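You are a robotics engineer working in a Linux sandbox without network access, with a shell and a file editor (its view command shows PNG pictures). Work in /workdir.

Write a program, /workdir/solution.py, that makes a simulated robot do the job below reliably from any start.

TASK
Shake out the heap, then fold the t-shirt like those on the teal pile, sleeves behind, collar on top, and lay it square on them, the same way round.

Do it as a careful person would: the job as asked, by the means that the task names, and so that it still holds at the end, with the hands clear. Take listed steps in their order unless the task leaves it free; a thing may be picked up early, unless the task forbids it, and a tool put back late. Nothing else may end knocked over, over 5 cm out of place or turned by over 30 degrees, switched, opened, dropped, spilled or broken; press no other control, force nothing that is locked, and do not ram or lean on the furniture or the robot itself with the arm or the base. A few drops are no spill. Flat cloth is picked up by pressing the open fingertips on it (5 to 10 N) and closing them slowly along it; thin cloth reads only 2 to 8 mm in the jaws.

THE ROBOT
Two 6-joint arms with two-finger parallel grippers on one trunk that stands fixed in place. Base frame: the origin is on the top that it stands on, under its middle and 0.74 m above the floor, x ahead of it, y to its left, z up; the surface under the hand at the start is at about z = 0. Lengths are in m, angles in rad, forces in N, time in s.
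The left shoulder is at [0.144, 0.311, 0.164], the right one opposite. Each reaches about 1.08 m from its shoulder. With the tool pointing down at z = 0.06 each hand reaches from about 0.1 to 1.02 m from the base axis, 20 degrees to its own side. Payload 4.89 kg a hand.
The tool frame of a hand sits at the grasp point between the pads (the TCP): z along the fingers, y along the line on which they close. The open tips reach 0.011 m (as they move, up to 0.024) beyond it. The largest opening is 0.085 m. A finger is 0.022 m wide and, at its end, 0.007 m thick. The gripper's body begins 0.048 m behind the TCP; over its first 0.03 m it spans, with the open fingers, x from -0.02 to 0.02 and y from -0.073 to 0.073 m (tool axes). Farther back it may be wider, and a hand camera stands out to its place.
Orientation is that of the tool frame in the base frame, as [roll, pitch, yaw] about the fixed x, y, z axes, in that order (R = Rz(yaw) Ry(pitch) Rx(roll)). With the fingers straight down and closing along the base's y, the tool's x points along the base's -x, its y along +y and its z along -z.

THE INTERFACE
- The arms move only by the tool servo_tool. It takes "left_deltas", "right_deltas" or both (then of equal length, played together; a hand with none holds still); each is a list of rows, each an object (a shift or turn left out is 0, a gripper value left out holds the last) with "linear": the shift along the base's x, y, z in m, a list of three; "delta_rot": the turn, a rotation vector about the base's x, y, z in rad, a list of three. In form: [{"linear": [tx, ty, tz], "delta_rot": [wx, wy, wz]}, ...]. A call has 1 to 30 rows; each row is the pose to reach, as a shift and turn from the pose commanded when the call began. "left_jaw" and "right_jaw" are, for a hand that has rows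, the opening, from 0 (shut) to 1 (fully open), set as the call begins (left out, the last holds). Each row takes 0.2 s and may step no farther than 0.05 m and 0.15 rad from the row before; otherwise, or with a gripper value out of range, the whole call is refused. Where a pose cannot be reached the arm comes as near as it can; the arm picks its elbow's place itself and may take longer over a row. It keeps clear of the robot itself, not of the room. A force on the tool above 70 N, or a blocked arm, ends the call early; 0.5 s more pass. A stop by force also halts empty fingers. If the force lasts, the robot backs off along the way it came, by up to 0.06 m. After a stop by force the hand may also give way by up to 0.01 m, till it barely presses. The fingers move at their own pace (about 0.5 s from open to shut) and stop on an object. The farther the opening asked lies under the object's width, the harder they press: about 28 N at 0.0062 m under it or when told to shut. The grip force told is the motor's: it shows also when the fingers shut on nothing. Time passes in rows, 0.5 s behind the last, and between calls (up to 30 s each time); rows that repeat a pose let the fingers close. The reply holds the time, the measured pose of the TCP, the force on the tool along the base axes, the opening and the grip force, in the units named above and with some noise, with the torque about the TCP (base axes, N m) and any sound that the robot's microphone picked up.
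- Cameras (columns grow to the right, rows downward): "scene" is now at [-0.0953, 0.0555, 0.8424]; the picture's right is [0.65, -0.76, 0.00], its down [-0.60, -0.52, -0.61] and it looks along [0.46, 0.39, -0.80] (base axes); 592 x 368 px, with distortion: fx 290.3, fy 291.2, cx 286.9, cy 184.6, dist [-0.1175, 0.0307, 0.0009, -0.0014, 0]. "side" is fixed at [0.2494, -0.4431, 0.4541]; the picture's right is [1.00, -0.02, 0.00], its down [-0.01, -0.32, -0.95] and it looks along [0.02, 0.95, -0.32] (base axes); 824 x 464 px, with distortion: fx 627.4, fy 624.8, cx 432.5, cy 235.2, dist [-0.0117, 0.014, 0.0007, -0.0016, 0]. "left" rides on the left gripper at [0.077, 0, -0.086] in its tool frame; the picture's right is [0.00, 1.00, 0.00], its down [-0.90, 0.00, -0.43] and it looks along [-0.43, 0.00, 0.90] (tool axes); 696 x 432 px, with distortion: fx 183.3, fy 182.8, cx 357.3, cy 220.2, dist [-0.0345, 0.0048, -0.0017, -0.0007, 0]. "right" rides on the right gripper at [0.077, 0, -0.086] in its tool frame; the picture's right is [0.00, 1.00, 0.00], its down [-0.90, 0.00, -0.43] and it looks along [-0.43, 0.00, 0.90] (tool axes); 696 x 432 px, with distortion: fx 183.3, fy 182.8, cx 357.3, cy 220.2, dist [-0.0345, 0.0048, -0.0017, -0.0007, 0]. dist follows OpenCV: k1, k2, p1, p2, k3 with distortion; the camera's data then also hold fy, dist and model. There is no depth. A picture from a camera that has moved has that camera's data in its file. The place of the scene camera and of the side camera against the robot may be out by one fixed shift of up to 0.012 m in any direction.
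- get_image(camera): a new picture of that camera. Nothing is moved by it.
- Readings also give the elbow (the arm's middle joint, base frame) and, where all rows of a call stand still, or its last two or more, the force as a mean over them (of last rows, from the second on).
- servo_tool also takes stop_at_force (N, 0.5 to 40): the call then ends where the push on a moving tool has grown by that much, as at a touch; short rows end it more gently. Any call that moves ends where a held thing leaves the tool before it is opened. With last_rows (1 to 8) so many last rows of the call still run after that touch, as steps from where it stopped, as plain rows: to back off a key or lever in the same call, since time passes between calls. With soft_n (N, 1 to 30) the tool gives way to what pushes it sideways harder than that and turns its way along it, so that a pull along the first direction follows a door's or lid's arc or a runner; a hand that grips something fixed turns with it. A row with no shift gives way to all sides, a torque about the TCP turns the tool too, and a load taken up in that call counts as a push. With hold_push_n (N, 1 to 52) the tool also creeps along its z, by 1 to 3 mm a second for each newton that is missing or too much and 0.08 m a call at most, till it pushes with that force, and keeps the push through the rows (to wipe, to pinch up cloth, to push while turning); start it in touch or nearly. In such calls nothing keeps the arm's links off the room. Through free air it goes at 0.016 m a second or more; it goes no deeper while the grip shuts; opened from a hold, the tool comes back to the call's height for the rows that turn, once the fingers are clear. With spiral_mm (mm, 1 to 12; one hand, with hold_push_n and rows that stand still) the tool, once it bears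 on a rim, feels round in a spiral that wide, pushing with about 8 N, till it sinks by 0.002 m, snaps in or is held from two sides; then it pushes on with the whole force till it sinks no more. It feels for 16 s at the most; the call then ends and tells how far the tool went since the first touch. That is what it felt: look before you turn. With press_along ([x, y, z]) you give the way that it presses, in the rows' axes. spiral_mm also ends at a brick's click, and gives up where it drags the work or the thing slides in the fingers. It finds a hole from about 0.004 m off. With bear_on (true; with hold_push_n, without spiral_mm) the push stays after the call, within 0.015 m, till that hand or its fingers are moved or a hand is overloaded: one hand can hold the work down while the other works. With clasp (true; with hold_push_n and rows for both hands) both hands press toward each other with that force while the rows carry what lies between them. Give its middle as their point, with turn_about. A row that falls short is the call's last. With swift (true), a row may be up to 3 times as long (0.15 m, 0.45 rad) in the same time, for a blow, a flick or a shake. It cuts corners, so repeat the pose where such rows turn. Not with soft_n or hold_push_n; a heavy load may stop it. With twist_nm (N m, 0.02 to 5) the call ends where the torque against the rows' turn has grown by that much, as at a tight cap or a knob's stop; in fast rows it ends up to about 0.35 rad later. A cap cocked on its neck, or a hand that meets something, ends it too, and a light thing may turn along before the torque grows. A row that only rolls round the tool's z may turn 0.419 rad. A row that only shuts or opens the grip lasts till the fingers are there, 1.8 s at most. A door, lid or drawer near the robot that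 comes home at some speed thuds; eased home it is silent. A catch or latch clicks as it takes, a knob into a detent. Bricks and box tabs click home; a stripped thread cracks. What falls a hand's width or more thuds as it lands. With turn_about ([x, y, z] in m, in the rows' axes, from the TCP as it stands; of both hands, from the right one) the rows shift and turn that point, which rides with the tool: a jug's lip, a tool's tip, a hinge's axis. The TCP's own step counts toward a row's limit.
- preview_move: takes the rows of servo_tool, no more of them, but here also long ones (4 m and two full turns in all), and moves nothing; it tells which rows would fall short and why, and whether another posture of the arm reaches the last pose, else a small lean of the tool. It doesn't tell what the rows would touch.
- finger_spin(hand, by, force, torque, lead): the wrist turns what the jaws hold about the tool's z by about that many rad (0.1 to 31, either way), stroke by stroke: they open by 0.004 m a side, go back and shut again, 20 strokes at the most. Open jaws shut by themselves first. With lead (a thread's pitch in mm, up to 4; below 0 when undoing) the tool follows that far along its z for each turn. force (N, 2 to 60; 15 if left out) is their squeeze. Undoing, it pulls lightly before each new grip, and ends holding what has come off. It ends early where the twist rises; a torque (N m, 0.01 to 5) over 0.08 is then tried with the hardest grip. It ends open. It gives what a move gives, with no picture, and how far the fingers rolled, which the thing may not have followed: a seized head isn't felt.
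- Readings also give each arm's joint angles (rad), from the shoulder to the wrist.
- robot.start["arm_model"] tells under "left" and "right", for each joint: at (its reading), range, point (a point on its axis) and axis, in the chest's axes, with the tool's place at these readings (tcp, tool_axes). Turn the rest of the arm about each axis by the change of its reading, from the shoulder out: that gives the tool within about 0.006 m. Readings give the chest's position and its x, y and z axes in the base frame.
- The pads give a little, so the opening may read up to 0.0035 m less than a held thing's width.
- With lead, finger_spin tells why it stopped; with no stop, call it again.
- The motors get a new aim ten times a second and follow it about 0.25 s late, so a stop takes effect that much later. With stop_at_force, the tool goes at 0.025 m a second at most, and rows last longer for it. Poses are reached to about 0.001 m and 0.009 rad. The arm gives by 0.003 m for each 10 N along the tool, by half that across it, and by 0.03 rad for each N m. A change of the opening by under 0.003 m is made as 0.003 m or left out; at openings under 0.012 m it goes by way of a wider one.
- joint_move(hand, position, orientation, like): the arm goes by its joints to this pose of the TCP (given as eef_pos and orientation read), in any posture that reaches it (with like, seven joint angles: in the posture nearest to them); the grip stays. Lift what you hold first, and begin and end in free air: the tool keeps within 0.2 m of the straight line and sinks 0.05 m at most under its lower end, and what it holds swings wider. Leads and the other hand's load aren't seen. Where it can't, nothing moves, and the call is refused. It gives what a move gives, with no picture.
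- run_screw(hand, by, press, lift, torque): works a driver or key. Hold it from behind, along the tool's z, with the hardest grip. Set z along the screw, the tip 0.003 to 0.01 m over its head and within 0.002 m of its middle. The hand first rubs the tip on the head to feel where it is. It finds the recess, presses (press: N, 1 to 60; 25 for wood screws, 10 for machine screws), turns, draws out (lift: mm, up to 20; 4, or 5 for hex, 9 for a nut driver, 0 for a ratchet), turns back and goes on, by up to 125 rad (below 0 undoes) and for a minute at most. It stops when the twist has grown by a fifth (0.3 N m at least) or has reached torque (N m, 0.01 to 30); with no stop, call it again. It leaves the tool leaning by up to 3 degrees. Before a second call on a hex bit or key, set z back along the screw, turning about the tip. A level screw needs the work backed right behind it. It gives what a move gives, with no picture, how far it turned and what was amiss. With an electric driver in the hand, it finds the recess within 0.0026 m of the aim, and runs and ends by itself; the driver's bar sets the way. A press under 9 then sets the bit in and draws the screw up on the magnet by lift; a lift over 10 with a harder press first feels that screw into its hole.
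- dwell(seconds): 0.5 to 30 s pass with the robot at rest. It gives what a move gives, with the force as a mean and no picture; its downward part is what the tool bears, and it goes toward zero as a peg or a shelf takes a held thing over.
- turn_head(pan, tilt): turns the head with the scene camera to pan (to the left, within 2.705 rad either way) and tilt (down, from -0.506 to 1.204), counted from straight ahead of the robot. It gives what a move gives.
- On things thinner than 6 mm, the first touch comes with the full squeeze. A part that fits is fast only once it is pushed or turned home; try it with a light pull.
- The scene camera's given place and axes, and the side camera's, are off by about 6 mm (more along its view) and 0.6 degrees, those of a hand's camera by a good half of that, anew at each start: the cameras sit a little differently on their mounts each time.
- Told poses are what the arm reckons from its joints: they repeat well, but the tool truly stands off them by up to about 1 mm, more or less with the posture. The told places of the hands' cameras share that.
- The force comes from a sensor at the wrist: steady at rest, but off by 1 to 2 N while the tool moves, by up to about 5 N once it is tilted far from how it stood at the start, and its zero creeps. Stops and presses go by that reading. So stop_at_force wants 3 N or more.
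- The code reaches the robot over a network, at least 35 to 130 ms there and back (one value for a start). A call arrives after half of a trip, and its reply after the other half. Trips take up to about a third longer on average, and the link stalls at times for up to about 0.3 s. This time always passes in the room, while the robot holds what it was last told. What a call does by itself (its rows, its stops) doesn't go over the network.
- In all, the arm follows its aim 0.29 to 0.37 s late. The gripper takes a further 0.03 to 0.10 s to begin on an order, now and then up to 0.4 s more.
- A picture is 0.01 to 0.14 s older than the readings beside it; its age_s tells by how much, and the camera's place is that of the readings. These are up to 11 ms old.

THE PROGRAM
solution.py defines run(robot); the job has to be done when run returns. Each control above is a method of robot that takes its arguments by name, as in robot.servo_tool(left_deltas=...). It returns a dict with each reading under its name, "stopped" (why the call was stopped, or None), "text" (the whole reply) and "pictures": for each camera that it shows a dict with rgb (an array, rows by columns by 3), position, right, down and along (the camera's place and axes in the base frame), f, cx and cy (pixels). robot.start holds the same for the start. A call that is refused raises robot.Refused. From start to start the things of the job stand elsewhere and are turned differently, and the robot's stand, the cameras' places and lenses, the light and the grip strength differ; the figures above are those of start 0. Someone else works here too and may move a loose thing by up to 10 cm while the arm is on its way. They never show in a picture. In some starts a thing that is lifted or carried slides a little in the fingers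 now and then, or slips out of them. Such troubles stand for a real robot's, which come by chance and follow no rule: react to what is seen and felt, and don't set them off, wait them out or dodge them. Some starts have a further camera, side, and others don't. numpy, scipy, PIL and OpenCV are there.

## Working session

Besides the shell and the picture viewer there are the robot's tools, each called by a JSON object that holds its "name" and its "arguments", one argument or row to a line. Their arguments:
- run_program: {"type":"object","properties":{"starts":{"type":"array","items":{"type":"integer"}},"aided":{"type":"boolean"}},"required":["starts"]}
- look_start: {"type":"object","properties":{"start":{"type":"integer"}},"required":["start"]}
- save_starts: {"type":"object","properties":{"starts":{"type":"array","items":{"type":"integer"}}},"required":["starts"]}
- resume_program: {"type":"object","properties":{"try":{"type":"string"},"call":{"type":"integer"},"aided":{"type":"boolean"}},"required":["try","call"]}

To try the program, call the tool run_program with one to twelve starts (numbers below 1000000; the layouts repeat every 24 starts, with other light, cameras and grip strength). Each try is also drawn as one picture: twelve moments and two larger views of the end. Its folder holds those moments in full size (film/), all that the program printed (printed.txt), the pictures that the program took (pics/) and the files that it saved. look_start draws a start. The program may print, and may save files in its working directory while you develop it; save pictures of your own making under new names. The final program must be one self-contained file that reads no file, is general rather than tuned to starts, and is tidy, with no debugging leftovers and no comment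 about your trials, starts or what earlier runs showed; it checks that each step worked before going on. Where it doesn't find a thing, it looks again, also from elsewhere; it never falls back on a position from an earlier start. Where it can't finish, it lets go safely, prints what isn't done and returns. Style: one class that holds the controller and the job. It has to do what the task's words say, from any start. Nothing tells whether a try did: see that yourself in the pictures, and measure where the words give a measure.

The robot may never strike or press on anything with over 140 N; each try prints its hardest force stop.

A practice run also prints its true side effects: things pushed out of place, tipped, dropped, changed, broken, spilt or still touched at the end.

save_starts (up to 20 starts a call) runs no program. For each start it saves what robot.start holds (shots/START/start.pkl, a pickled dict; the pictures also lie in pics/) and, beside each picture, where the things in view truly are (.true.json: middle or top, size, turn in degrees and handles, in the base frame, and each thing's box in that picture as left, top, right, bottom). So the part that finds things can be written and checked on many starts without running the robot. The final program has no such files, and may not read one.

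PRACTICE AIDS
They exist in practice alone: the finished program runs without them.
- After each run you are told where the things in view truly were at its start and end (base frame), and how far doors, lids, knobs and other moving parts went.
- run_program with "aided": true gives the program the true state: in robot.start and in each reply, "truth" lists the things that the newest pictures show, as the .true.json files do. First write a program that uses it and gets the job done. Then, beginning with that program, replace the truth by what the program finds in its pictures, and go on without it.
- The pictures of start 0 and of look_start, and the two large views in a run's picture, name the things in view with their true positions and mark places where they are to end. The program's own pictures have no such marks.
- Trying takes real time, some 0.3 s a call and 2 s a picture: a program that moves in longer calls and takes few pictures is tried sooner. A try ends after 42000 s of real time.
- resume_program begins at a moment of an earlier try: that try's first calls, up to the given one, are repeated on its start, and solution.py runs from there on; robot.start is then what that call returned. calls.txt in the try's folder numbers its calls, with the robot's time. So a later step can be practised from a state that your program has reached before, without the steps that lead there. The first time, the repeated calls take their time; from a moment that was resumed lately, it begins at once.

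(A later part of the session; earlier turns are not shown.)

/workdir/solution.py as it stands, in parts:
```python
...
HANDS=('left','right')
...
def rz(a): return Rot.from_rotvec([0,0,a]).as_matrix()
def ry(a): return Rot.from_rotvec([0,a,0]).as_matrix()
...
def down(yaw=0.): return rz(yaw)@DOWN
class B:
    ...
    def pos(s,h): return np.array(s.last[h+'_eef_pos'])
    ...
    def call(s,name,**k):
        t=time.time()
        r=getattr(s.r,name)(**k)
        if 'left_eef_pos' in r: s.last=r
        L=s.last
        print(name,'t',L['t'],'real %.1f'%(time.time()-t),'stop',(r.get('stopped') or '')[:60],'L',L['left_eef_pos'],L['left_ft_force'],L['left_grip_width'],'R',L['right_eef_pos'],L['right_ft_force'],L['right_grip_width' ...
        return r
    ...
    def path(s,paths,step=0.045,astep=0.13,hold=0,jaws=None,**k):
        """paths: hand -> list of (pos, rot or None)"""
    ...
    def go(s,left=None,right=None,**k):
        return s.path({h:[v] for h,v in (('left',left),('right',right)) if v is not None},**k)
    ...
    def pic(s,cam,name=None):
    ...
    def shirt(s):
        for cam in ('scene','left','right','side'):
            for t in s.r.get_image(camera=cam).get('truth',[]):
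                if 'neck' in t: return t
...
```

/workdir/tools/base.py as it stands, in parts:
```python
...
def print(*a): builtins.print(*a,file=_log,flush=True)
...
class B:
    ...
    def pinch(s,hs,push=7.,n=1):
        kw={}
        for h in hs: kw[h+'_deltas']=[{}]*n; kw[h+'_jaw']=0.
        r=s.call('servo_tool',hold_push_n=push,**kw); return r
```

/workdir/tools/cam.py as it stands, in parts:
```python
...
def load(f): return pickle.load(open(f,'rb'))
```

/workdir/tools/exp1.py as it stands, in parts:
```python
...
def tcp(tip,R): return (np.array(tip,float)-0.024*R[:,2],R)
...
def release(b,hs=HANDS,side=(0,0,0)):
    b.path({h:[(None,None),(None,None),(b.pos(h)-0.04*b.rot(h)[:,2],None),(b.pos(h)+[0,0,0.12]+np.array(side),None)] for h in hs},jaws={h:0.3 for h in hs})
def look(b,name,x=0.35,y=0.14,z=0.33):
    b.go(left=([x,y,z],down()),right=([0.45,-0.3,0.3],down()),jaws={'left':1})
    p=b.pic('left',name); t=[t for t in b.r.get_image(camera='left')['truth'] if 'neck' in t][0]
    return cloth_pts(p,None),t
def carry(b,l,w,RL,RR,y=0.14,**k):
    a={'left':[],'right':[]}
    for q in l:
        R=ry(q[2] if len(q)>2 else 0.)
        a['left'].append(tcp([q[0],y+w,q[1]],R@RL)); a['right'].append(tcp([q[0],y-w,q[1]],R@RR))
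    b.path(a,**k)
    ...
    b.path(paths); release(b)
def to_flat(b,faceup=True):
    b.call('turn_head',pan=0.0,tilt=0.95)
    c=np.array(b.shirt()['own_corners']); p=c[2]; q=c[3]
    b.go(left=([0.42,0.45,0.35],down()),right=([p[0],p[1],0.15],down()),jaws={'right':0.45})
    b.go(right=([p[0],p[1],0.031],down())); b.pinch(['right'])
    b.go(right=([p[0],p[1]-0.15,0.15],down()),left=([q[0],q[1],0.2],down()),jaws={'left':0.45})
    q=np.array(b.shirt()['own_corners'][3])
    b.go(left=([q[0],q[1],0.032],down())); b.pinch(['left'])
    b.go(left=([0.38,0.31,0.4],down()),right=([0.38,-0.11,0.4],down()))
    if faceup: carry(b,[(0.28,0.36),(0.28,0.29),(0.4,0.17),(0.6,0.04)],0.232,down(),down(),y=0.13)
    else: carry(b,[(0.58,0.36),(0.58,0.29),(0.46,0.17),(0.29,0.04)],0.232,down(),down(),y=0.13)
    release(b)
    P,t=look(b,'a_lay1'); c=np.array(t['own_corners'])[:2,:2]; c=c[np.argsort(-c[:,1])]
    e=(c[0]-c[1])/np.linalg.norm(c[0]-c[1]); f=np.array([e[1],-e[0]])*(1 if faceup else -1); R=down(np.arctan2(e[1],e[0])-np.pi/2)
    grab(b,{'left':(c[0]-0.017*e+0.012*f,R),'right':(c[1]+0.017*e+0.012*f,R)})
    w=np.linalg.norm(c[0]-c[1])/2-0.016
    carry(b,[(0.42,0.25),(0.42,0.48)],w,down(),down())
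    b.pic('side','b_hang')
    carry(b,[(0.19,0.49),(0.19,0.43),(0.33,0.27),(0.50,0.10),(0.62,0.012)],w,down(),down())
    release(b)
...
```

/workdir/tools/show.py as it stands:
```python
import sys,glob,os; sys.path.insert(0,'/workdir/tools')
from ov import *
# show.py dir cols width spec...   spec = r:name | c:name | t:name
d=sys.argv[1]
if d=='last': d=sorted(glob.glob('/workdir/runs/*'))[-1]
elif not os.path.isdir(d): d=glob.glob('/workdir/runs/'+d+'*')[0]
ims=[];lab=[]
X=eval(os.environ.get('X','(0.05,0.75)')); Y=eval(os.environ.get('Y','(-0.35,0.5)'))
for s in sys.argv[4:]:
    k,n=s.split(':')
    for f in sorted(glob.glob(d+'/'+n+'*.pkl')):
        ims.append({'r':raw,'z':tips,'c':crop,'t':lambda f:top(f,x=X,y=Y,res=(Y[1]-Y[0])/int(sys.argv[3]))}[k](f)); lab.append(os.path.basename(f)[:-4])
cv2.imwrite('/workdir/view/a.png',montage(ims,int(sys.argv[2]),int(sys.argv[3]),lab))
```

View /workdir/view/a.png

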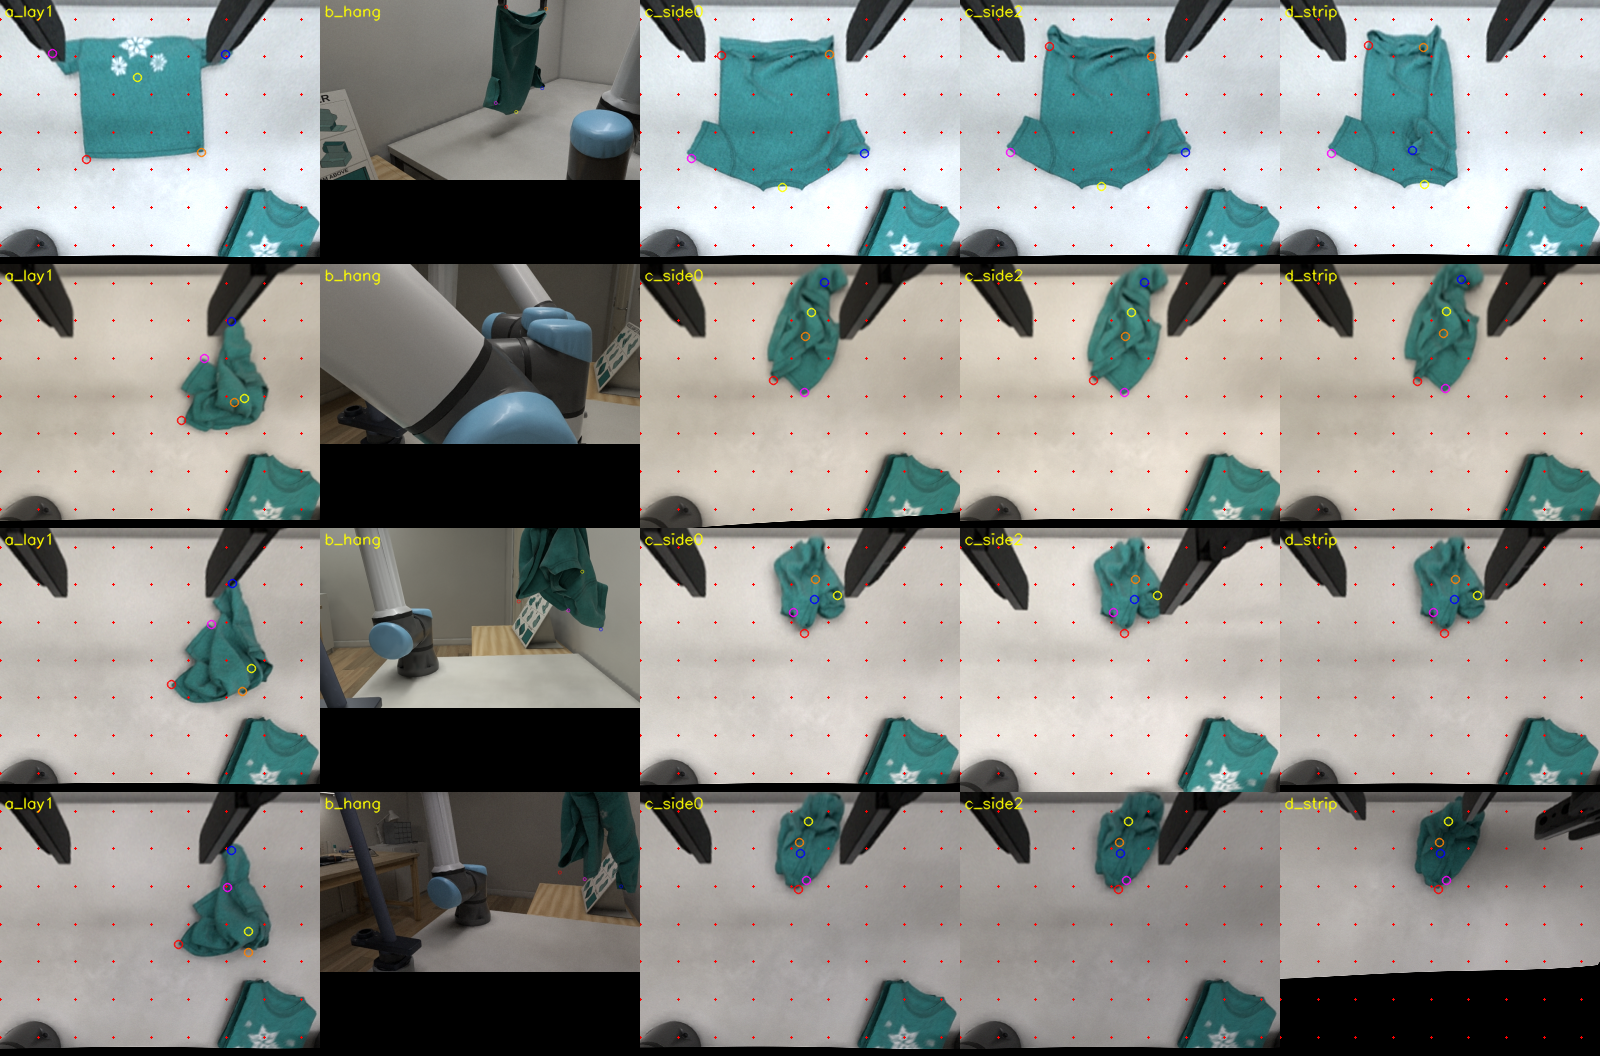

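```bash
cd /workdir
grep -v -e ^pic runs/016_start44/log.txt | cut -c1-330 | sed -n '11,45p'; cat tools/cam.py; cat tools/ov.py; X='(0.15,0.7)' Y='(-0.2,0.45)' python3 tools/show.py 016_start44 2 800 t:a_ r:b_ t:c_side0 t:d_
```

```text
servo_tool t 24.3 real 15.9 stop  L [0.6006, 0.3616, 0.1844] [0.3, -0.5, -0.3] 0.0252 R [0.6002, -0.1017, 0.1841] [0.3, 0.0, -0.4] 0.0252 []
servo_tool t 26.9 real 2.3 stop  L [0.3497, 0.1409, 0.3302] [0.2, -0.1, -0.5] 0.0852 R [0.4492, -0.3, 0.2999] [0.2, 0.1, -0.1] 0.0252 []
     {'centre': [0.527, 0.129, 0.006], 'corners': [[0.326, 0.271, 0.002], [0.344, -0.036, 0.01], [0.632, -0.093, 0.003], [0.609, 0.378, 0.003]], 'top_z': 0.023, 'own_corners': [[0.326, 0.271, 0.002], [0.344, -0.036, 0.01], [0.606, -0.099, 0.002], [0.608, 0.361, 0.009]], 'lies_open': 0.73, 'neck': [0.543, 0.136, 0.002]}
servo_tool t 29.4 real 1.7 stop  L [0.3394, 0.2545, 0.1205] [0.4, 0.0, 0.0] 0.0592 R [0.355, -0.0185, 0.12] [0.1, -0.5, 0.2] 0.0592 []
servo_tool t 30.6 real 3.3 stop  L [0.3386, 0.2542, 0.0309] [0.2, 0.2, 0.1] 0.0592 R [0.3557, -0.0179, 0.0319] [0.5, -0.3, 0.5] 0.0592 []
servo_tool t 33.3 real 36.5 stop  L [0.3388, 0.2541, 0.0272] [1.0, -0.3, 5.6] 0.002 R [0.356, -0.0181, 0.027] [-0.4, -0.9, 5.3] 0.0024 []
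servo_tool t 36.5 real 39.1 stop  L [0.4196, 0.2785, 0.5021] [0.0, -0.3, -0.6] 0.002 R [0.419, 0.0012, 0.5029] [0.5, 0.0, -0.3] 0.0024 []
     {'centre': [0.446, 0.135, 0.273], 'corners': [[0.413, 0.31, 0.167], [0.402, -0.024, 0.163], [0.487, -0.026, 0.15], [0.486, 0.296, 0.135]], 'top_z': 0.492, 'own_corners': [[0.404, 0.279, 0.473], [0.408, 0.001, 0.482], [0.413, -0.017, 0.154], [0.425, 0.302, 0.163]], 'lies_open': 0.23, 'neck': [0.451, 0.127, 0.076]}
servo_tool t 41.9 real 74.1 stop  L [0.6194, 0.2773, 0.0363] [-0.3, 0.0, 0.1] 0.002 R [0.6204, 0.003, 0.0355] [-0.2, -0.3, 0.5] 0.0024 []
servo_tool t 43.8 real 27.2 stop  L [0.6199, 0.2776, 0.1558] [0.3, -0.5, -0.1] 0.026 R [0.6208, 0.0032, 0.1557] [0.3, -0.2, -0.3] 0.0252 []
servo_tool t 46.4 real 1.8 stop  L [0.3494, 0.1401, 0.3302] [0.5, -0.5, -0.2] 0.0852 R [0.4495, -0.3005, 0.2996] [0.4, 0.1, -0.4] 0.0252 []
     {'centre': [0.442, 0.131, 0.005], 'corners': [[0.336, 0.373, 0.002], [0.346, -0.105, 0.009], [0.638, -0.008, 0.007], [0.635, 0.286, 0.014]], 'top_z': 0.032, 'own_corners': [[0.602, 0.283, 0.007], [0.605, -0.003, 0.023], [0.341, -0.097, 0.015], [0.329, 0.364, 0.001]], 'lies_open': 0.86, 'neck': [0.251, 0.121, 0.002]}
servo_tool t 48.9 real 1.7 stop  L [0.3307, 0.2995, 0.2498] [0.1, -0.3, -0.3] 0.0852 R [0.5505, 0.001, 0.2496] [0.1, 0.0, -0.2] 0.0252 []
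servo_tool t 51.0 real 1.9 stop  L [0.3569, 0.3512, 0.1203] [0.0, -0.4, 0.3] 0.06 R [0.6303, 0.2625, 0.1203] [0.5, -0.2, -0.4] 0.0592 []
servo_tool t 52.3 real 6.4 stop  L [0.3574, 0.3505, 0.031] [0.2, -0.5, -0.2] 0.06 R [0.6319, 0.2626, 0.0312] [0.1, -0.1, 0.1] 0.0592 []
servo_tool t 58.0 real 114.6 stop  L [0.3582, 0.3508, 0.026] [-1.9, -0.4, 9.8] 0.0 R [0.6319, 0.2632, 0.0261] [-0.8, -1.2, 6.7] 0.0052 []
servo_tool t 61.5 real 37.3 stop  L [0.3705, 0.0842, 0.0318] [1.7, -1.2, -0.6] 0.0 R [0.6341, 0.1936, 0.0324] [2.3, -1.2, 0.2] 0.0032 []
servo_tool t 63.4 real 28.1 stop  L [0.3701, 0.0839, 0.1523] [1.9, -1.4, -0.8] 0.026 R [0.6344, 0.1938, 0.1514] [2.0, -1.8, -1.2] 0.0252 []
servo_tool t 66.8 real 8.7 stop  L [0.3501, 0.1399, 0.3298] [0.3, -0.4, -0.6] 0.0848 R [0.4498, -0.3005, 0.3002] [0.1, 0.5, -0.6] 0.0252 []
     {'centre': [0.447, 0.129, 0.005], 'corners': [[0.35, -0.107, 0.009], [0.636, -0.01, 0.01], [0.649, 0.251, 0.03], [0.353, 0.373, 0.002]], 'top_z': 0.032, 'own_corners': [[0.626, 0.263, 0.016], [0.6, -0.008, 0.018], [0.345, -0.1, 0.014], [0.345, 0.365, 0.001]], 'lies_open': 0.86, 'neck': [0.255, 0.124, 0.002]}
servo_tool t 68.9 real 1.4 stop  L [0.5505, 0.14, 0.25] [0.1, -0.1, 0.0] 0.0848 R [0.3102, -0.0999, 0.2499] [0.1, -0.3, -0.1] 0.0252 []
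servo_tool t 70.8 real 2.0 stop  L [0.6285, 0.0092, 0.1196] [-0.1, 0.0, 0.0] 0.06 R [0.3668, -0.0829, 0.1199] [0.2, -0.1, 0.2] 0.06 []
servo_tool t 72.0 real 6.4 stop  L [0.6289, 0.0092, 0.0316] [0.4, -0.5, 0.1] 0.06 R [0.3671, -0.0836, 0.0314] [0.5, 0.5, -0.5] 0.06 []
servo_tool t 73.9 real 38.8 stop  L [0.6296, 0.0089, 0.0299] [-0.5, 0.4, 5.8] 0.0036 R [0.3672, -0.0833, 0.0262] [-0.9, -0.8, 8.8] 0.0024 []
servo_tool t 76.5 real 48.3 stop  L [0.6235, 0.1002, 0.0334] [-1.3, -0.2, 3.1] 0.0036 R [0.3533, 0.1561, 0.0323] [-1.0, 0.4, 0.4] 0.0024 []
servo_tool t 78.4 real 20.5 stop  L [0.6233, 0.0999, 0.1524] [-1.0, 0.7, 0.4] 0.0256 R [0.3532, 0.1561, 0.1527] [-0.9, 0.8, 0.4] 0.0252 []
servo_tool t 81.3 real 8.0 stop  L [0.3501, 0.1402, 0.3294] [0.5, 0.0, -0.3] 0.0848 R [0.4499, -0.3005, 0.2992] [0.4, 0.6, 0.0] 0.0252 []
     {'centre': [0.45, 0.156, 0.007], 'corners': [[0.343, 0.362, 0.002], [0.276, 0.029, 0.007], [0.632, 0.066, 0.001], [0.648, 0.255, 0.011]], 'top_z': 0.049, 'own_corners': [[0.628, 0.264, 0.014], [0.623, 0.119, 0.028], [0.349, 0.148, 0.017], [0.343, 0.362, 0.002]], 'lies_open': 0.66, 'neck': [0.26, 0.117, 0.002]}
servo_tool t 85.5 real 2.9 stop  L [0.3287, 0.2864, 0.12] [0.4, -0.5, 0.1] 0.06 R [0.2933, 0.0498, 0.1197] [0.2, 0.0, 0.0] 0.0592 []
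servo_tool t 86.6 real 7.3 stop  L [0.3286, 0.2865, 0.0318] [0.2, -0.6, 0.4] 0.06 R [0.2932, 0.0482, 0.0313] [0.1, 0.0, -0.2] 0.0592 []
servo_tool t 88.8 real 30.8 stop  L [0.3291, 0.2866, 0.0272] [-0.7, 0.3, 6.9] 0.0 R [0.2938, 0.0485, 0.0281] [-0.4, 0.6, 7.0] 0.0028 []
servo_tool t 92.5 real 34.6 stop  L [0.4595, 0.2606, 0.4623] [0.3, -0.6, -0.9] 0.0 R [0.4593, 0.0195, 0.4614] [0.4, 0.4, -0.7] 0.0028 []
     {'centre': [0.464, 0.123, 0.279], 'corners': [[0.451, 0.295, 0.32], [0.418, 0.029, 0.447], [0.51, 0.004, 0.056], [0.503, 0.313, 0.392]], 'top_z': 0.448, 'own_corners': [[0.463, 0.268, 0.074], [0.51, 0.004, 0.056], [0.494, 0.098, 0.358], [0.488, 0.312, 0.397]], 'lies_open': 0.15, 'neck': [0.416, 0.081, 0.424]}
     {'centre': [0.463, 0.123, 0.279], 'corners': [[0.449, 0.295, 0.32], [0.418, 0.029, 0.447], [0.501, -0.004, 0.089], [0.503, 0.313, 0.392]], 'top_z': 0.448, 'own_corners': [[0.457, 0.268, 0.074], [0.509, 0.004, 0.056], [0.494, 0.098, 0.358], [0.488, 0.312, 0.397]], 'lies_open': 0.15, 'neck': [0.416, 0.081, 0.424]}
servo_tool t 97.6 real 49.2 stop  L [0.4648, 0.2595, 0.0378] [0.6, -2.1, -1.6] 0.0 R [0.4649, 0.0198, 0.0378] [-3.4, -2.4, 1.4] 0.0028 []
import numpy as np, cv2, pickle
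def project(p,P):
    d=np.asarray(P,float)-p['position']
    z=d@p['along']; zz=np.maximum(z,1e-3)
    x=d@p['right']/zz; y=d@p['down']/zz
    k1,k2,p1,p2,k3=p['dist']; r2=x*x+y*y
    g=1+k1*r2+k2*r2*r2
    u=p['f']*(x*g+2*p1*x*y+p2*(r2+2*x*x))+p['cx']; v=p['fy']*(y*g+p1*(r2+2*y*y)+2*p2*x*y)+p['cy']
    bad=(z<1e-2)|(r2>6)
    return np.where(bad,-1e4,u),np.where(bad,-1e4,v)
def ortho(p,z=0.,x=(-0.4,1.0),y=(-1.1,1.1),res=0.005):
    X,Y=np.meshgrid(np.arange(x[1],x[0],-res),np.arange(y[1],y[0],-res),indexing='ij')
    u,v=project(p,np.stack([X,Y,X*0+z],-1))
    im=cv2.remap(p['rgb'],u.astype('f4'),v.astype('f4'),cv2.INTER_CUBIC)
    h,w=p['rgb'].shape[:2]
    return im,(u>=0)&(u<w-1)&(v>=0)&(v<h-1)
def load(f): return pickle.load(open(f,'rb'))
import sys; sys.path.insert(0,'/workdir/tools')
from cam import *; from mont import montage
def marks(im,tr,f):
    for t in tr or []:
        if 'neck' in t:
            for k,q in enumerate(t['own_corners']+[t['neck']]):
                u,v=f(np.array(q)); c=[(0,0,255),(0,128,255),(255,0,0),(255,0,255),(0,255,255)][k]
                cv2.circle(im,(int(u),int(v)),4,c,1,cv2.LINE_AA)
def raw(f,s=1,mk=True):
    p,tr=load(f); im=cv2.resize(p['rgb'][...,::-1].copy(),None,fx=s,fy=s,interpolation=cv2.INTER_CUBIC)
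    if mk: marks(im,tr,lambda q:[(a+.5)*s for a in project(p,q)])
    return im
def crop(f,size=500,pad=0.15,gain=1.3,mk=True):
    p,tr=load(f); rgb=p['rgb'].astype('f4')
    m=(rgb[...,1]-rgb[...,0]>0.25*rgb[...,1]+5)&(rgb[...,1]>0.85*rgb[...,2])
    n,l,st,_=cv2.connectedComponentsWithStats(m.astype('u1'))
    if n<2: return raw(f)
    k=1+st[1:,4].argmax(); x,y,w,h=st[k,:4]; r=max(w,h)*(0.5+pad); cx,cy=x+w/2,y+h/2; s=size/2/r
    M=np.array([[s,0,-(cx-r)*s],[0,s,-(cy-r)*s]])
    im=cv2.warpAffine(np.clip(rgb[...,::-1]*gain,0,255).astype('u1'),M,(size,size),flags=cv2.INTER_CUBIC)
    if mk: marks(im,tr,lambda q:M@np.r_[project(p,q),1])
    return im
def top(f,x=(0.0,0.7),y=(-0.45,0.45),res=0.0015,z=0.004,gain=1.3,mk=True):
    p,tr=load(f); im,ok=ortho(p,z,x,y,res); im=np.clip(im[...,::-1]*gain,0,255).astype('u1').copy()
    for a in np.arange(-0.3,1,0.1):
        for b in np.arange(-1,1.1,0.1): cv2.circle(im,(int(round((y[1]-b)/res)),int(round((x[1]-a)/res))),1,(0,0,255),-1)
    def g(q):
        return (y[1]-q[1])/res,(x[1]-q[0])/res
    if mk: marks(im,tr,g)
    return im
def tips(f,size=400,gain=1.8):
    p,tr=load(f); im=np.clip(p['rgb'][185:305,267:447,::-1]*gain,0,255).astype('u1')
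    return cv2.resize(im,None,fx=size/180,fy=size/180,interpolation=cv2.INTER_CUBIC)
```

View /workdir/view/a.png

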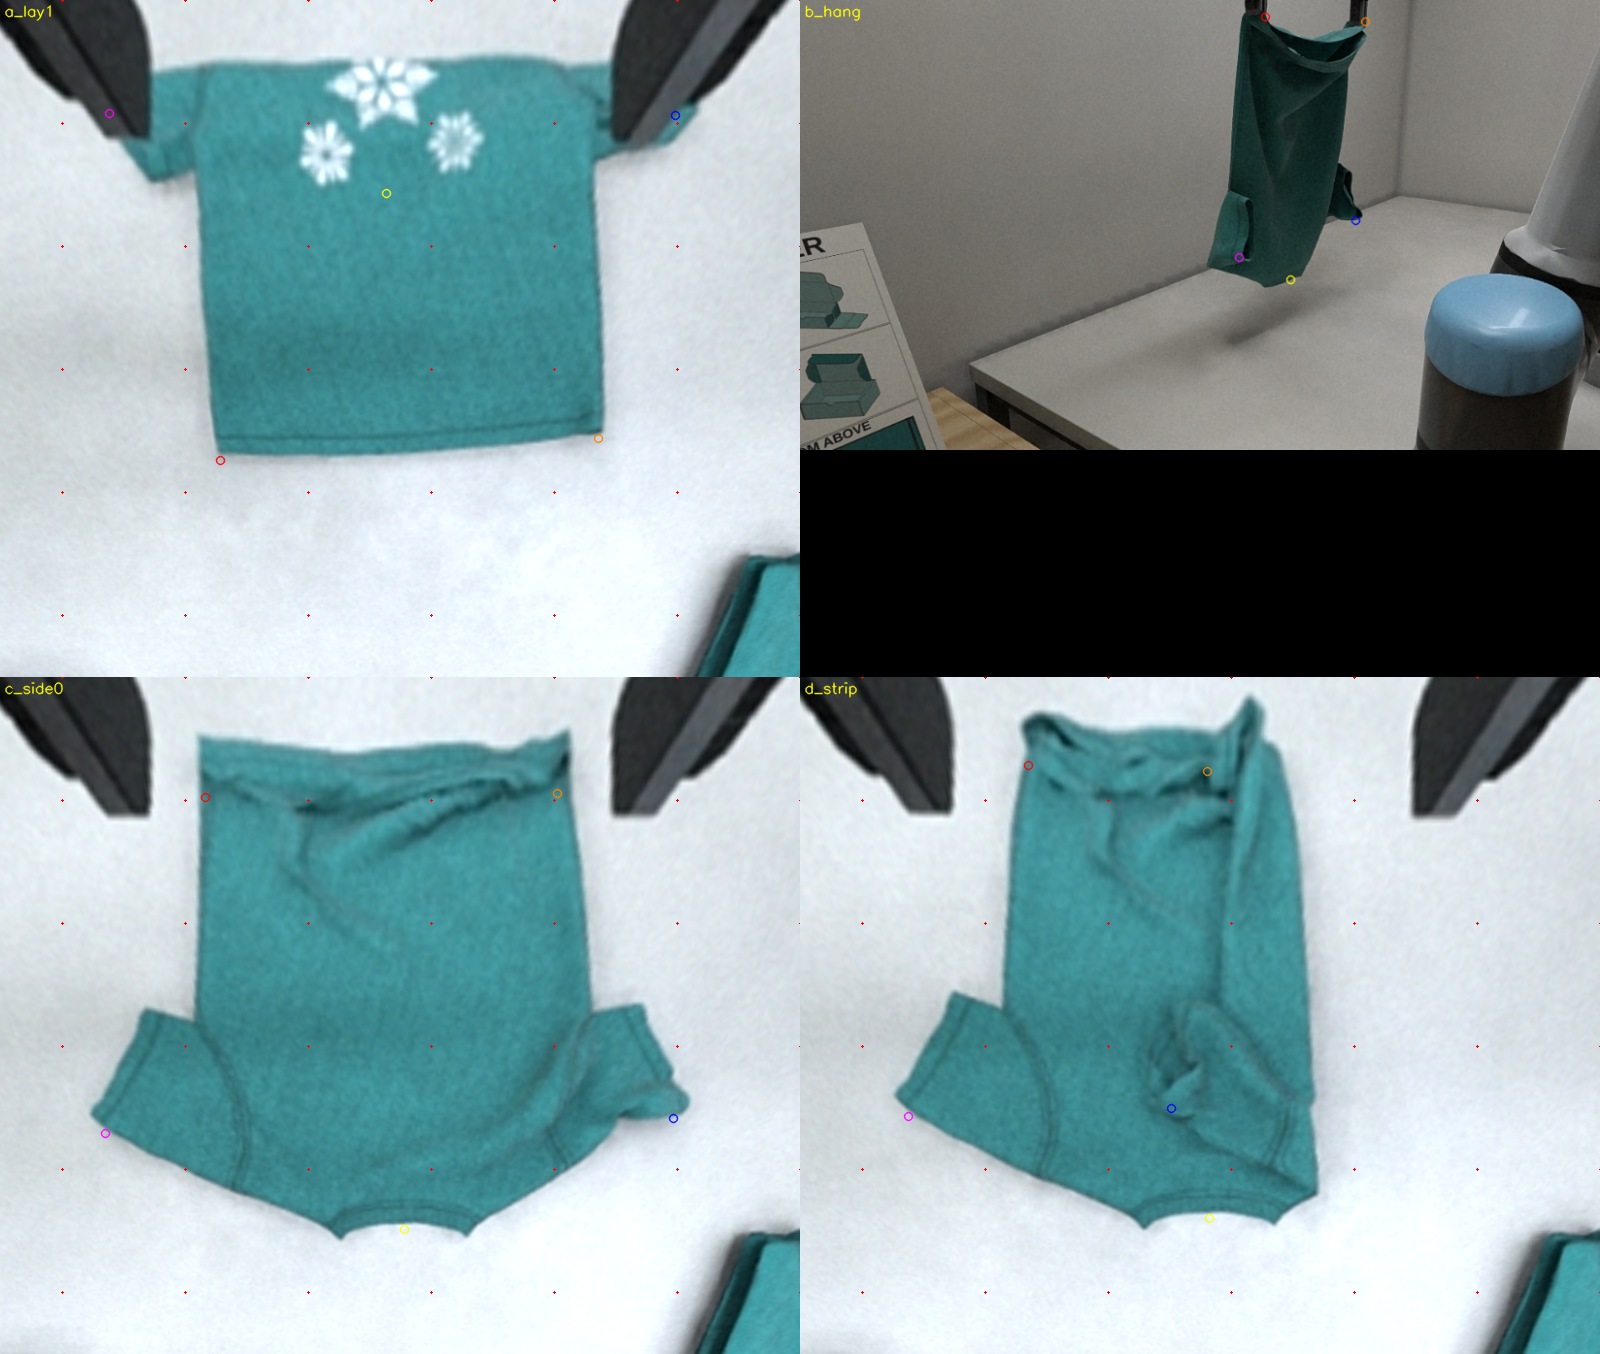

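```bash
cd /workdir; python3 -c "
import pickle,json
s=pickle.load(open('shots/0/start.pkl','rb'))
print([k for k in s])
for h in ('left','right'):
    m=s['arm_model'][h]
    for k,v in m.items():
        if isinstance(v,list) and isinstance(v[0],dict):
            for j in v: print(h,j)
        else: print(h,k,v)
print({k:v for k,v in s['arm_model'].items() if k not in('left','right')})
import numpy as np
for i in range(24):
    s=pickle.load(open('shots/%d/start.pkl'%i,'rb'))
    print(i,s['left_eef_pos'],s['left_joint angles'],s['right_eef_pos'],s['right_joint angles'],list(s['pictures']),s['head pan, tilt'])
"; grep -h -A12 -i preview runs/0*/log.txt runs/0*/printed.txt | cut -c1-300 | head -40
```

```text
['stopped', 'text', 't', 'left_eef_pos', 'left_orientation', 'left_ft_force', 'left_torque', 'left_grip_width', 'left_grasp_force', 'left_joint angles', 'left_elbow', 'right_eef_pos', 'right_orientation', 'right_ft_force', 'right_torque', 'right_grip_width', 'right_grasp_force', 'right_joint angles', 'right_elbow', 'chest position', 'chest axes', 'head pan, tilt', 'pictures', 'arm_model']
left at [-0.65799, -0.40701, 0.0, 1.95739, 1.55073, 1.5701, -0.65589]
left range [[-2.96706, 2.96706], [-1.65806, 1.95477], [0.0, 0.0], [0.03491, 2.86234], [-1.15192, 4.76475], [-2.96706, 2.96706], [-3.05433, 3.05433]]
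left point [[0.06, 0.42, 0.0], [0.1444, 0.3108, 0.0], [0.1444, 0.3108, 0.0], [-0.0689, 0.3116, 0.3903], [0.2412, 0.5512, 0.3983], [0.3189, 0.4508, 0.3983], [0.3981, 0.5119, 0.2984]]
left axis [[0.0, 0.0, -1.0], [-0.6116, 0.7912, 0.0], [0.0, 0.0, 0.0], [-0.6116, 0.7912, 0.0], [0.6116, -0.7912, 0.0], [0.7912, 0.6116, 0.0004], [-0.0008, 0.0004, 1.0]]
left slides [False, False, False, False, False, False, False]
left tcp [0.3982, 0.5118, 0.1563]
left tool_axes [[-1.0, -0.0021, -0.0008], [-0.0021, 1.0, -0.0004], [0.0008, -0.0004, -1.0]]
right at [0.64403, 0.29967, 0.0, 1.3816, 1.67988, 1.57219, 0.6435]
right range [[-2.96706, 2.96706], [-1.65806, 1.95477], [0.0, 0.0], [0.03491, 2.86234], [-1.15192, 4.76475], [-2.96706, 2.96706], [-3.05433, 3.05433]]
right point [[0.06, -0.42, 0.0], [-0.0229, -0.3096, 0.0], [-0.0229, -0.3096, 0.0], [0.1561, -0.3391, 0.4061], [0.4677, -0.1051, 0.3629], [0.3914, -0.0036, 0.3629], [0.4714, 0.0563, 0.2628]]
right axis [[0.0, 0.0, 1.0], [-0.6005, 0.7997, 0.0], [0.0, 0.0, 0.0], [-0.6005, 0.7997, 0.0], [0.6005, -0.7997, 0.0], [-0.7997, -0.6005, 0.0013], [-0.0002, -0.0019, -1.0]]
right slides [False, False, False, False, False, False, False]
right tcp [0.4713, 0.056, 0.1207]
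right tool_axes [[-1.0, -0.0006, 0.0002], [-0.0006, 1.0, -0.0019], [-0.0002, -0.0019, -1.0]]
{}
0 [0.3983, 0.5117, 0.3204] [-0.658, -0.407, 0.0, 1.957, 1.55, 1.571, -0.656] [0.4713, 0.0559, 0.2847] [0.644, 0.3, 0.0, 1.382, 1.681, 1.573, 0.644] ['scene', 'right', 'left', 'side'] [0.709, 0.92]
1 [0.4548, 0.6056, 0.3297] [-0.752, -0.182, 0.0, 1.778, 1.597, 1.571, -0.752] [0.3807, 0.0769, 0.3589] [0.77, 0.201, 0.0, 1.318, 1.518, 1.571, 0.77] ['scene', 'right', 'left', 'side'] [0.618, 1.079]
2 [0.3974, 0.5895, 0.3066] [-0.829, -0.332, 0.0, 1.946, 1.614, 1.571, -0.829] [0.3883, 0.0139, 0.3345] [0.674, 0.084, 0.0, 1.515, 1.6, 1.571, 0.675] ['scene', 'right', 'left', 'side'] [0.67, 0.99]
3 [0.4663, -0.0901, 0.3471] [0.691, 0.351, 0.0, 1.154, 1.506, 1.569, 0.691] [0.4758, -0.5851, 0.3324] [-0.681, -0.154, 0.0, 1.749, 1.595, 1.571, -0.682] ['scene', 'right', 'left', 'side'] [-0.52, 1.044]
4 [0.3763, 0.5272, 0.3605] [-0.74, -0.443, 0.0, 1.874, 1.431, 1.571, -0.74] [0.4749, 0.0091, 0.2887] [0.576, 0.22, 0.0, 1.475, 1.695, 1.571, 0.576] ['scene', 'right', 'left', 'side'] [0.962, 0.873]
5 [0.4751, -0.014, 0.2652] [0.583, 0.237, 0.0, 1.513, 1.751, 1.571, 0.585] [0.484, -0.5036, 0.3207] [-0.511, -0.192, 0.0, 1.81, 1.618, 1.571, -0.513] ['scene', 'right', 'left', 'side'] [-0.387, 0.84]
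6 [0.3893, 0.5169, 0.3324] [-0.688, -0.424, 0.0, 1.936, 1.511, 1.571, -0.688] [0.4713, 0.0573, 0.292] [0.646, 0.298, 0.0, 1.365, 1.663, 1.571, 0.646] ['scene', 'right', 'left', 'side'] [0.962, 1.147]
7 [0.4622, 0.4847, 0.3334] [-0.494, -0.255, 0.0, 1.826, 1.569, 1.571, -0.494] [0.3853, 0.0487, 0.364] [0.726, 0.148, 0.0, 1.367, 1.515, 1.569, 0.726] ['scene', 'right', 'left', 'side'] [0.452, 1.115]
8 [0.3072, 0.3625, 0.3434] [-0.326, -0.675, 0.0, 2.016, 1.34, 1.573, -0.328] [0.3877, 0.026, 0.3293] [0.693, 0.106, 0.0, 1.503, 1.611, 1.571, 0.693] ['scene', 'right', 'left', 'side'] [0.503, 1.122]
9 [0.5604, -0.0261, 0.3167] [0.527, 0.398, 0.0, 1.166, 1.564, 1.571, 0.527] [0.4076, -0.6096, 0.2788] [-0.845, -0.276, 0.0, 1.981, 1.703, 1.571, -0.845] ['scene', 'right', 'left', 'side'] [-0.623, 1.129]
10 [0.5277, 0.5532, 0.3533] [-0.557, -0.058, 0.0, 1.611, 1.553, 1.571, -0.557] [0.388, 0.0263, 0.3657] [0.693, 0.108, 0.0, 1.408, 1.518, 1.571, 0.693] ['scene', 'right', 'left', 'side'] [0.504, 1.072]
11 [0.3437, 0.4869, 0.2762] [-0.71, -0.581, 0.0, 2.155, 1.574, 1.571, -0.71] [0.3872, 0.031, 0.3437] [0.7, 0.115, 0.0, 1.457, 1.574, 1.571, 0.702] ['scene', 'right', 'left', 'side'] [0.483, 1.033]
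12 [0.4866, 0.5379, 0.3327] [-0.578, -0.166, 0.0, 1.759, 1.593, 1.573, -0.578] [0.3886, 0.0061, 0.3705] [0.663, 0.072, 0.0, 1.436, 1.508, 1.571, 0.663] ['scene', 'right', 'left', 'side'] [0.351, 1.058]
13 [0.5598, -0.0412, 0.3045] [0.546, 0.424, 0.0, 1.159, 1.583, 1.571, 0.548] [0.3056, -0.3626, 0.4531] [-0.33, -0.59, 0.0, 1.689, 1.103, 1.571, -0.33] ['scene', 'right', 'left', 'side'] [-0.356, 1.124]
14 [0.3842, 0.5251, 0.2816] [-0.717, -0.433, 0.0, 2.07, 1.639, 1.571, -0.717] [0.4697, 0.0682, 0.266] [0.661, 0.325, 0.0, 1.396, 1.721, 1.571, 0.661] ['scene', 'right', 'left', 'side'] [0.757, 0.997]
15 [0.5616, -0.0227, 0.3418] [0.522, 0.398, 0.0, 1.103, 1.501, 1.571, 0.524] [0.4705, -0.4909, 0.3067] [-0.499, -0.229, 0.0, 1.874, 1.646, 1.571, -0.501] ['scene', 'right', 'left', 'side'] [-0.127, 0.862]
16 [0.3883, -0.0126, 0.3647] [0.672, 0.082, 0.0, 1.44, 1.522, 1.571, 0.672] [0.3206, -0.4608, 0.3564] [-0.684, -0.639, 0.0, 1.97, 1.333, 1.573, -0.684] ['scene', 'right', 'left', 'side'] [-0.958, 0.984]
17 [0.3701, 0.5498, 0.3014] [-0.806, -0.447, 0.0, 2.028, 1.581, 1.571, -0.806] [0.4712, 0.0574, 0.2881] [0.646, 0.3, 0.0, 1.372, 1.674, 1.571, 0.646] ['scene', 'right', 'left', 'side'] [0.318, 1.082]
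18 [0.487, 0.5025, 0.3125] [-0.504, -0.183, 0.0, 1.824, 1.641, 1.571, -0.504] [0.3874, 0.011, 0.3546] [0.67, 0.075, 0.0, 1.473, 1.548, 1.569, 0.668] ['scene', 'right', 'left', 'side'] [0.251, 1.084]
19 [0.3405, 0.5139, 0.3052] [-0.792, -0.565, 0.0, 2.073, 1.508, 1.571, -0.792] [0.5606, 0.019, 0.3074] [0.518, 0.386, 0.0, 1.206, 1.592, 1.573, 0.515] ['scene', 'right', 'left', 'side'] [0.911, 1.005]
20 [0.4271, 0.5755, 0.3249] [-0.742, -0.278, 0.0, 1.864, 1.587, 1.571, -0.745] [0.3884, 0.0033, 0.348] [0.658, 0.061, 0.0, 1.506, 1.571, 1.573, 0.656] ['scene', 'right', 'left', 'side'] [0.609, 0.853]
21 [0.474, -0.0239, 0.2645] [0.597, 0.253, 0.0, 1.496, 1.747, 1.569, 0.597] [0.5073, -0.5347, 0.2988] [-0.546, -0.112, 0.0, 1.799, 1.689, 1.569, -0.545] ['scene', 'right', 'left', 'side'] [-0.349, 1.183]
22 [0.4677, -0.082, 0.3308] [0.679, 0.337, 0.0, 1.215, 1.553, 1.569, 0.681] [0.5045, -0.5375, 0.3512] [-0.553, -0.124, 0.0, 1.676, 1.553, 1.571, -0.553] ['scene', 'right', 'left', 'side'] [-0.763, 1.121]
23 [0.3832, -0.0633, 0.3228] [0.749, 0.175, 0.0, 1.44, 1.616, 1.571, 0.749] [0.4328, -0.5055, 0.3411] [-0.583, -0.319, 0.0, 1.852, 1.532, 1.573, -0.583] ['scene', 'right', 'left', 'side'] [-0.686, 1.051]
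```

```bash
cd /workdir; python3 - <<'E'
src=open('tools/exp1.py').read()
head=src[:src.index('def to_flat')]
head+='''
def press(b,hs,push=7.,jaw=None):
    kw={}
    for h in hs:
        kw[h+'_deltas']=[{}]
        if jaw is not None: kw[h+'_jaw']=jaw
    return b.call('servo_tool',hold_push_n=push,**kw)
def cuff(b,h,k):
    for i in range(4):
        q=np.array(b.shirt()['own_corners'][k]); c=np.array(b.shirt()['centre']); d=(c-q)[:2]; q[:2]+=0.012*d/np.linalg.norm(d)
        b.path({h:[([q[0],q[1],0.12],down()),([q[0],q[1],0.032],down())]},jaws={h:0.5}); press(b,[h]); press(b,[h],jaw=0.)
        if b.last[h+'_grip_width']>0.001: return
def lay1(b):
    b.call('turn_head',pan=0.0,tilt=0.95)
    c=np.array(b.shirt()['own_corners']); p=c[2]; q=c[3]
    b.go(left=([0.42,0.45,0.35],down()),right=([p[0],p[1],0.15],down()))
    cuff(b,'right',2)
    b.go(right=([p[0]+0.1,p[1]-0.15,0.15],down()),left=([q[0]+0.05,q[1],0.2],down()))
    cuff(b,'left',3)
    b.go(left=([0.38,0.31,0.4],down()),right=([0.38,-0.11,0.4],down()))
    carry(b,[(0.28,0.36),(0.28,0.29),(0.4,0.17),(0.62,0.04)],0.232,down(),down(),y=0.11)
    release(b)
'''
open('tools/exp_head.py','w').write(head)
E
cat > tools/exp2.py <<'E'
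V={'A':(0.06,0.02,0,1),'B':(0.06,0.02,0,2),'C':(0.06,0.02,0.1,2),'D':(0.035,0.026,0,2),'E':(0.05,0.034,0,2),'F':(0.06,0.02,0,4),'G':(0.025,0.02,0,2),'H':(0.06,0.02,-0.1,2)}
def run(robot):
    b=B(robot); v=(int(os.getcwd().split('start')[-1])-20)//24
    lay1(b)
    b.go(left=([0.35,0.28,0.15],down()),right=([0.35,-0.06,0.15],down()))
    for i in range(8):
        name='ABCDEFGH'[(v+3*i)%8]; op,dep,roll,mode=V[name]
        t=b.shirt(); c=np.array(t['own_corners'])[:2]; o=np.argsort(-c[:,1]); c=c[o]
        e=(c[0]-c[1])[:2]; e/=np.linalg.norm(e); f=np.array([e[1],-e[0]]); th=np.arctan2(f[1],f[0])
        T=rz(th)@ry(-roll)
        R={'left':T@down(-np.pi/2),'right':T@down(np.pi/2)}
        P={'left':c[0,:2]-0.02*e+dep*f,'right':c[1,:2]+0.02*e+dep*f}
        b.path({h:[tcp([*P[h],0.05],R[h]),tcp([*P[h],0.008],R[h])] for h in HANDS},jaws={h:op/0.085 for h in HANDS})
        z=None
        if mode>1: press(b,HANDS); z=[b.pos(h)[2] for h in HANDS]
        if mode==4:
            for j in (0.5,0.33,0.17): press(b,HANDS,jaw=j)
        t0=b.last['t']; press(b,HANDS,jaw=0.); dt=b.last['t']-t0
        z2=[b.pos(h)[2] for h in HANDS]; w=[b.last[h+'_grip_width'] for h in HANDS]
        c1=np.array(b.shirt()['own_corners'])[:2][o]
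        b.path({h:[tcp([*(P[h]+0.04*f),0.08],R[h])] for h in HANDS})
        c2=np.array(b.shirt()['own_corners'])[:2][o]
        for k,h in enumerate(HANDS):
            tip=b.pos(h)+0.024*R[h][:,2]; F=np.array([[*f,0],[*e,0],[0,0,1]])
            print('RES',name,h,i,'z0 %.3f'%c[k,2],'zpress',z and z[k],'zend',z2[k],'dt %.1f'%dt,'w',w[k],'wlift',b.last[h+'_grip_width'],'moved',F@(c1[k]-c[k]),'rel',F@(c2[k]-tip))
            b.pic(h,'p%d%s_%s'%(i,name,h))
        b.path({h:[tcp([*(P[h]-(dep*0.5+0.004)*f),0.012],R[h]),(None,None),(None,None)] for h in HANDS})
        b.path({h:[(None,None),(None,None),(b.pos(h)+[0,0,0.06],None)] for h in HANDS},jaws={h:0.4 for h in HANDS})
    look(b,'z_end')
E
cat tools/mk.sh; cat tools/exp_head.py tools/exp2.py | tools/mk.sh; python3 -c "import ast;ast.parse(open('solution.py').read())"
```

```text
#!/bin/bash
cat /workdir/tools/base.py - > /workdir/solution.py
```

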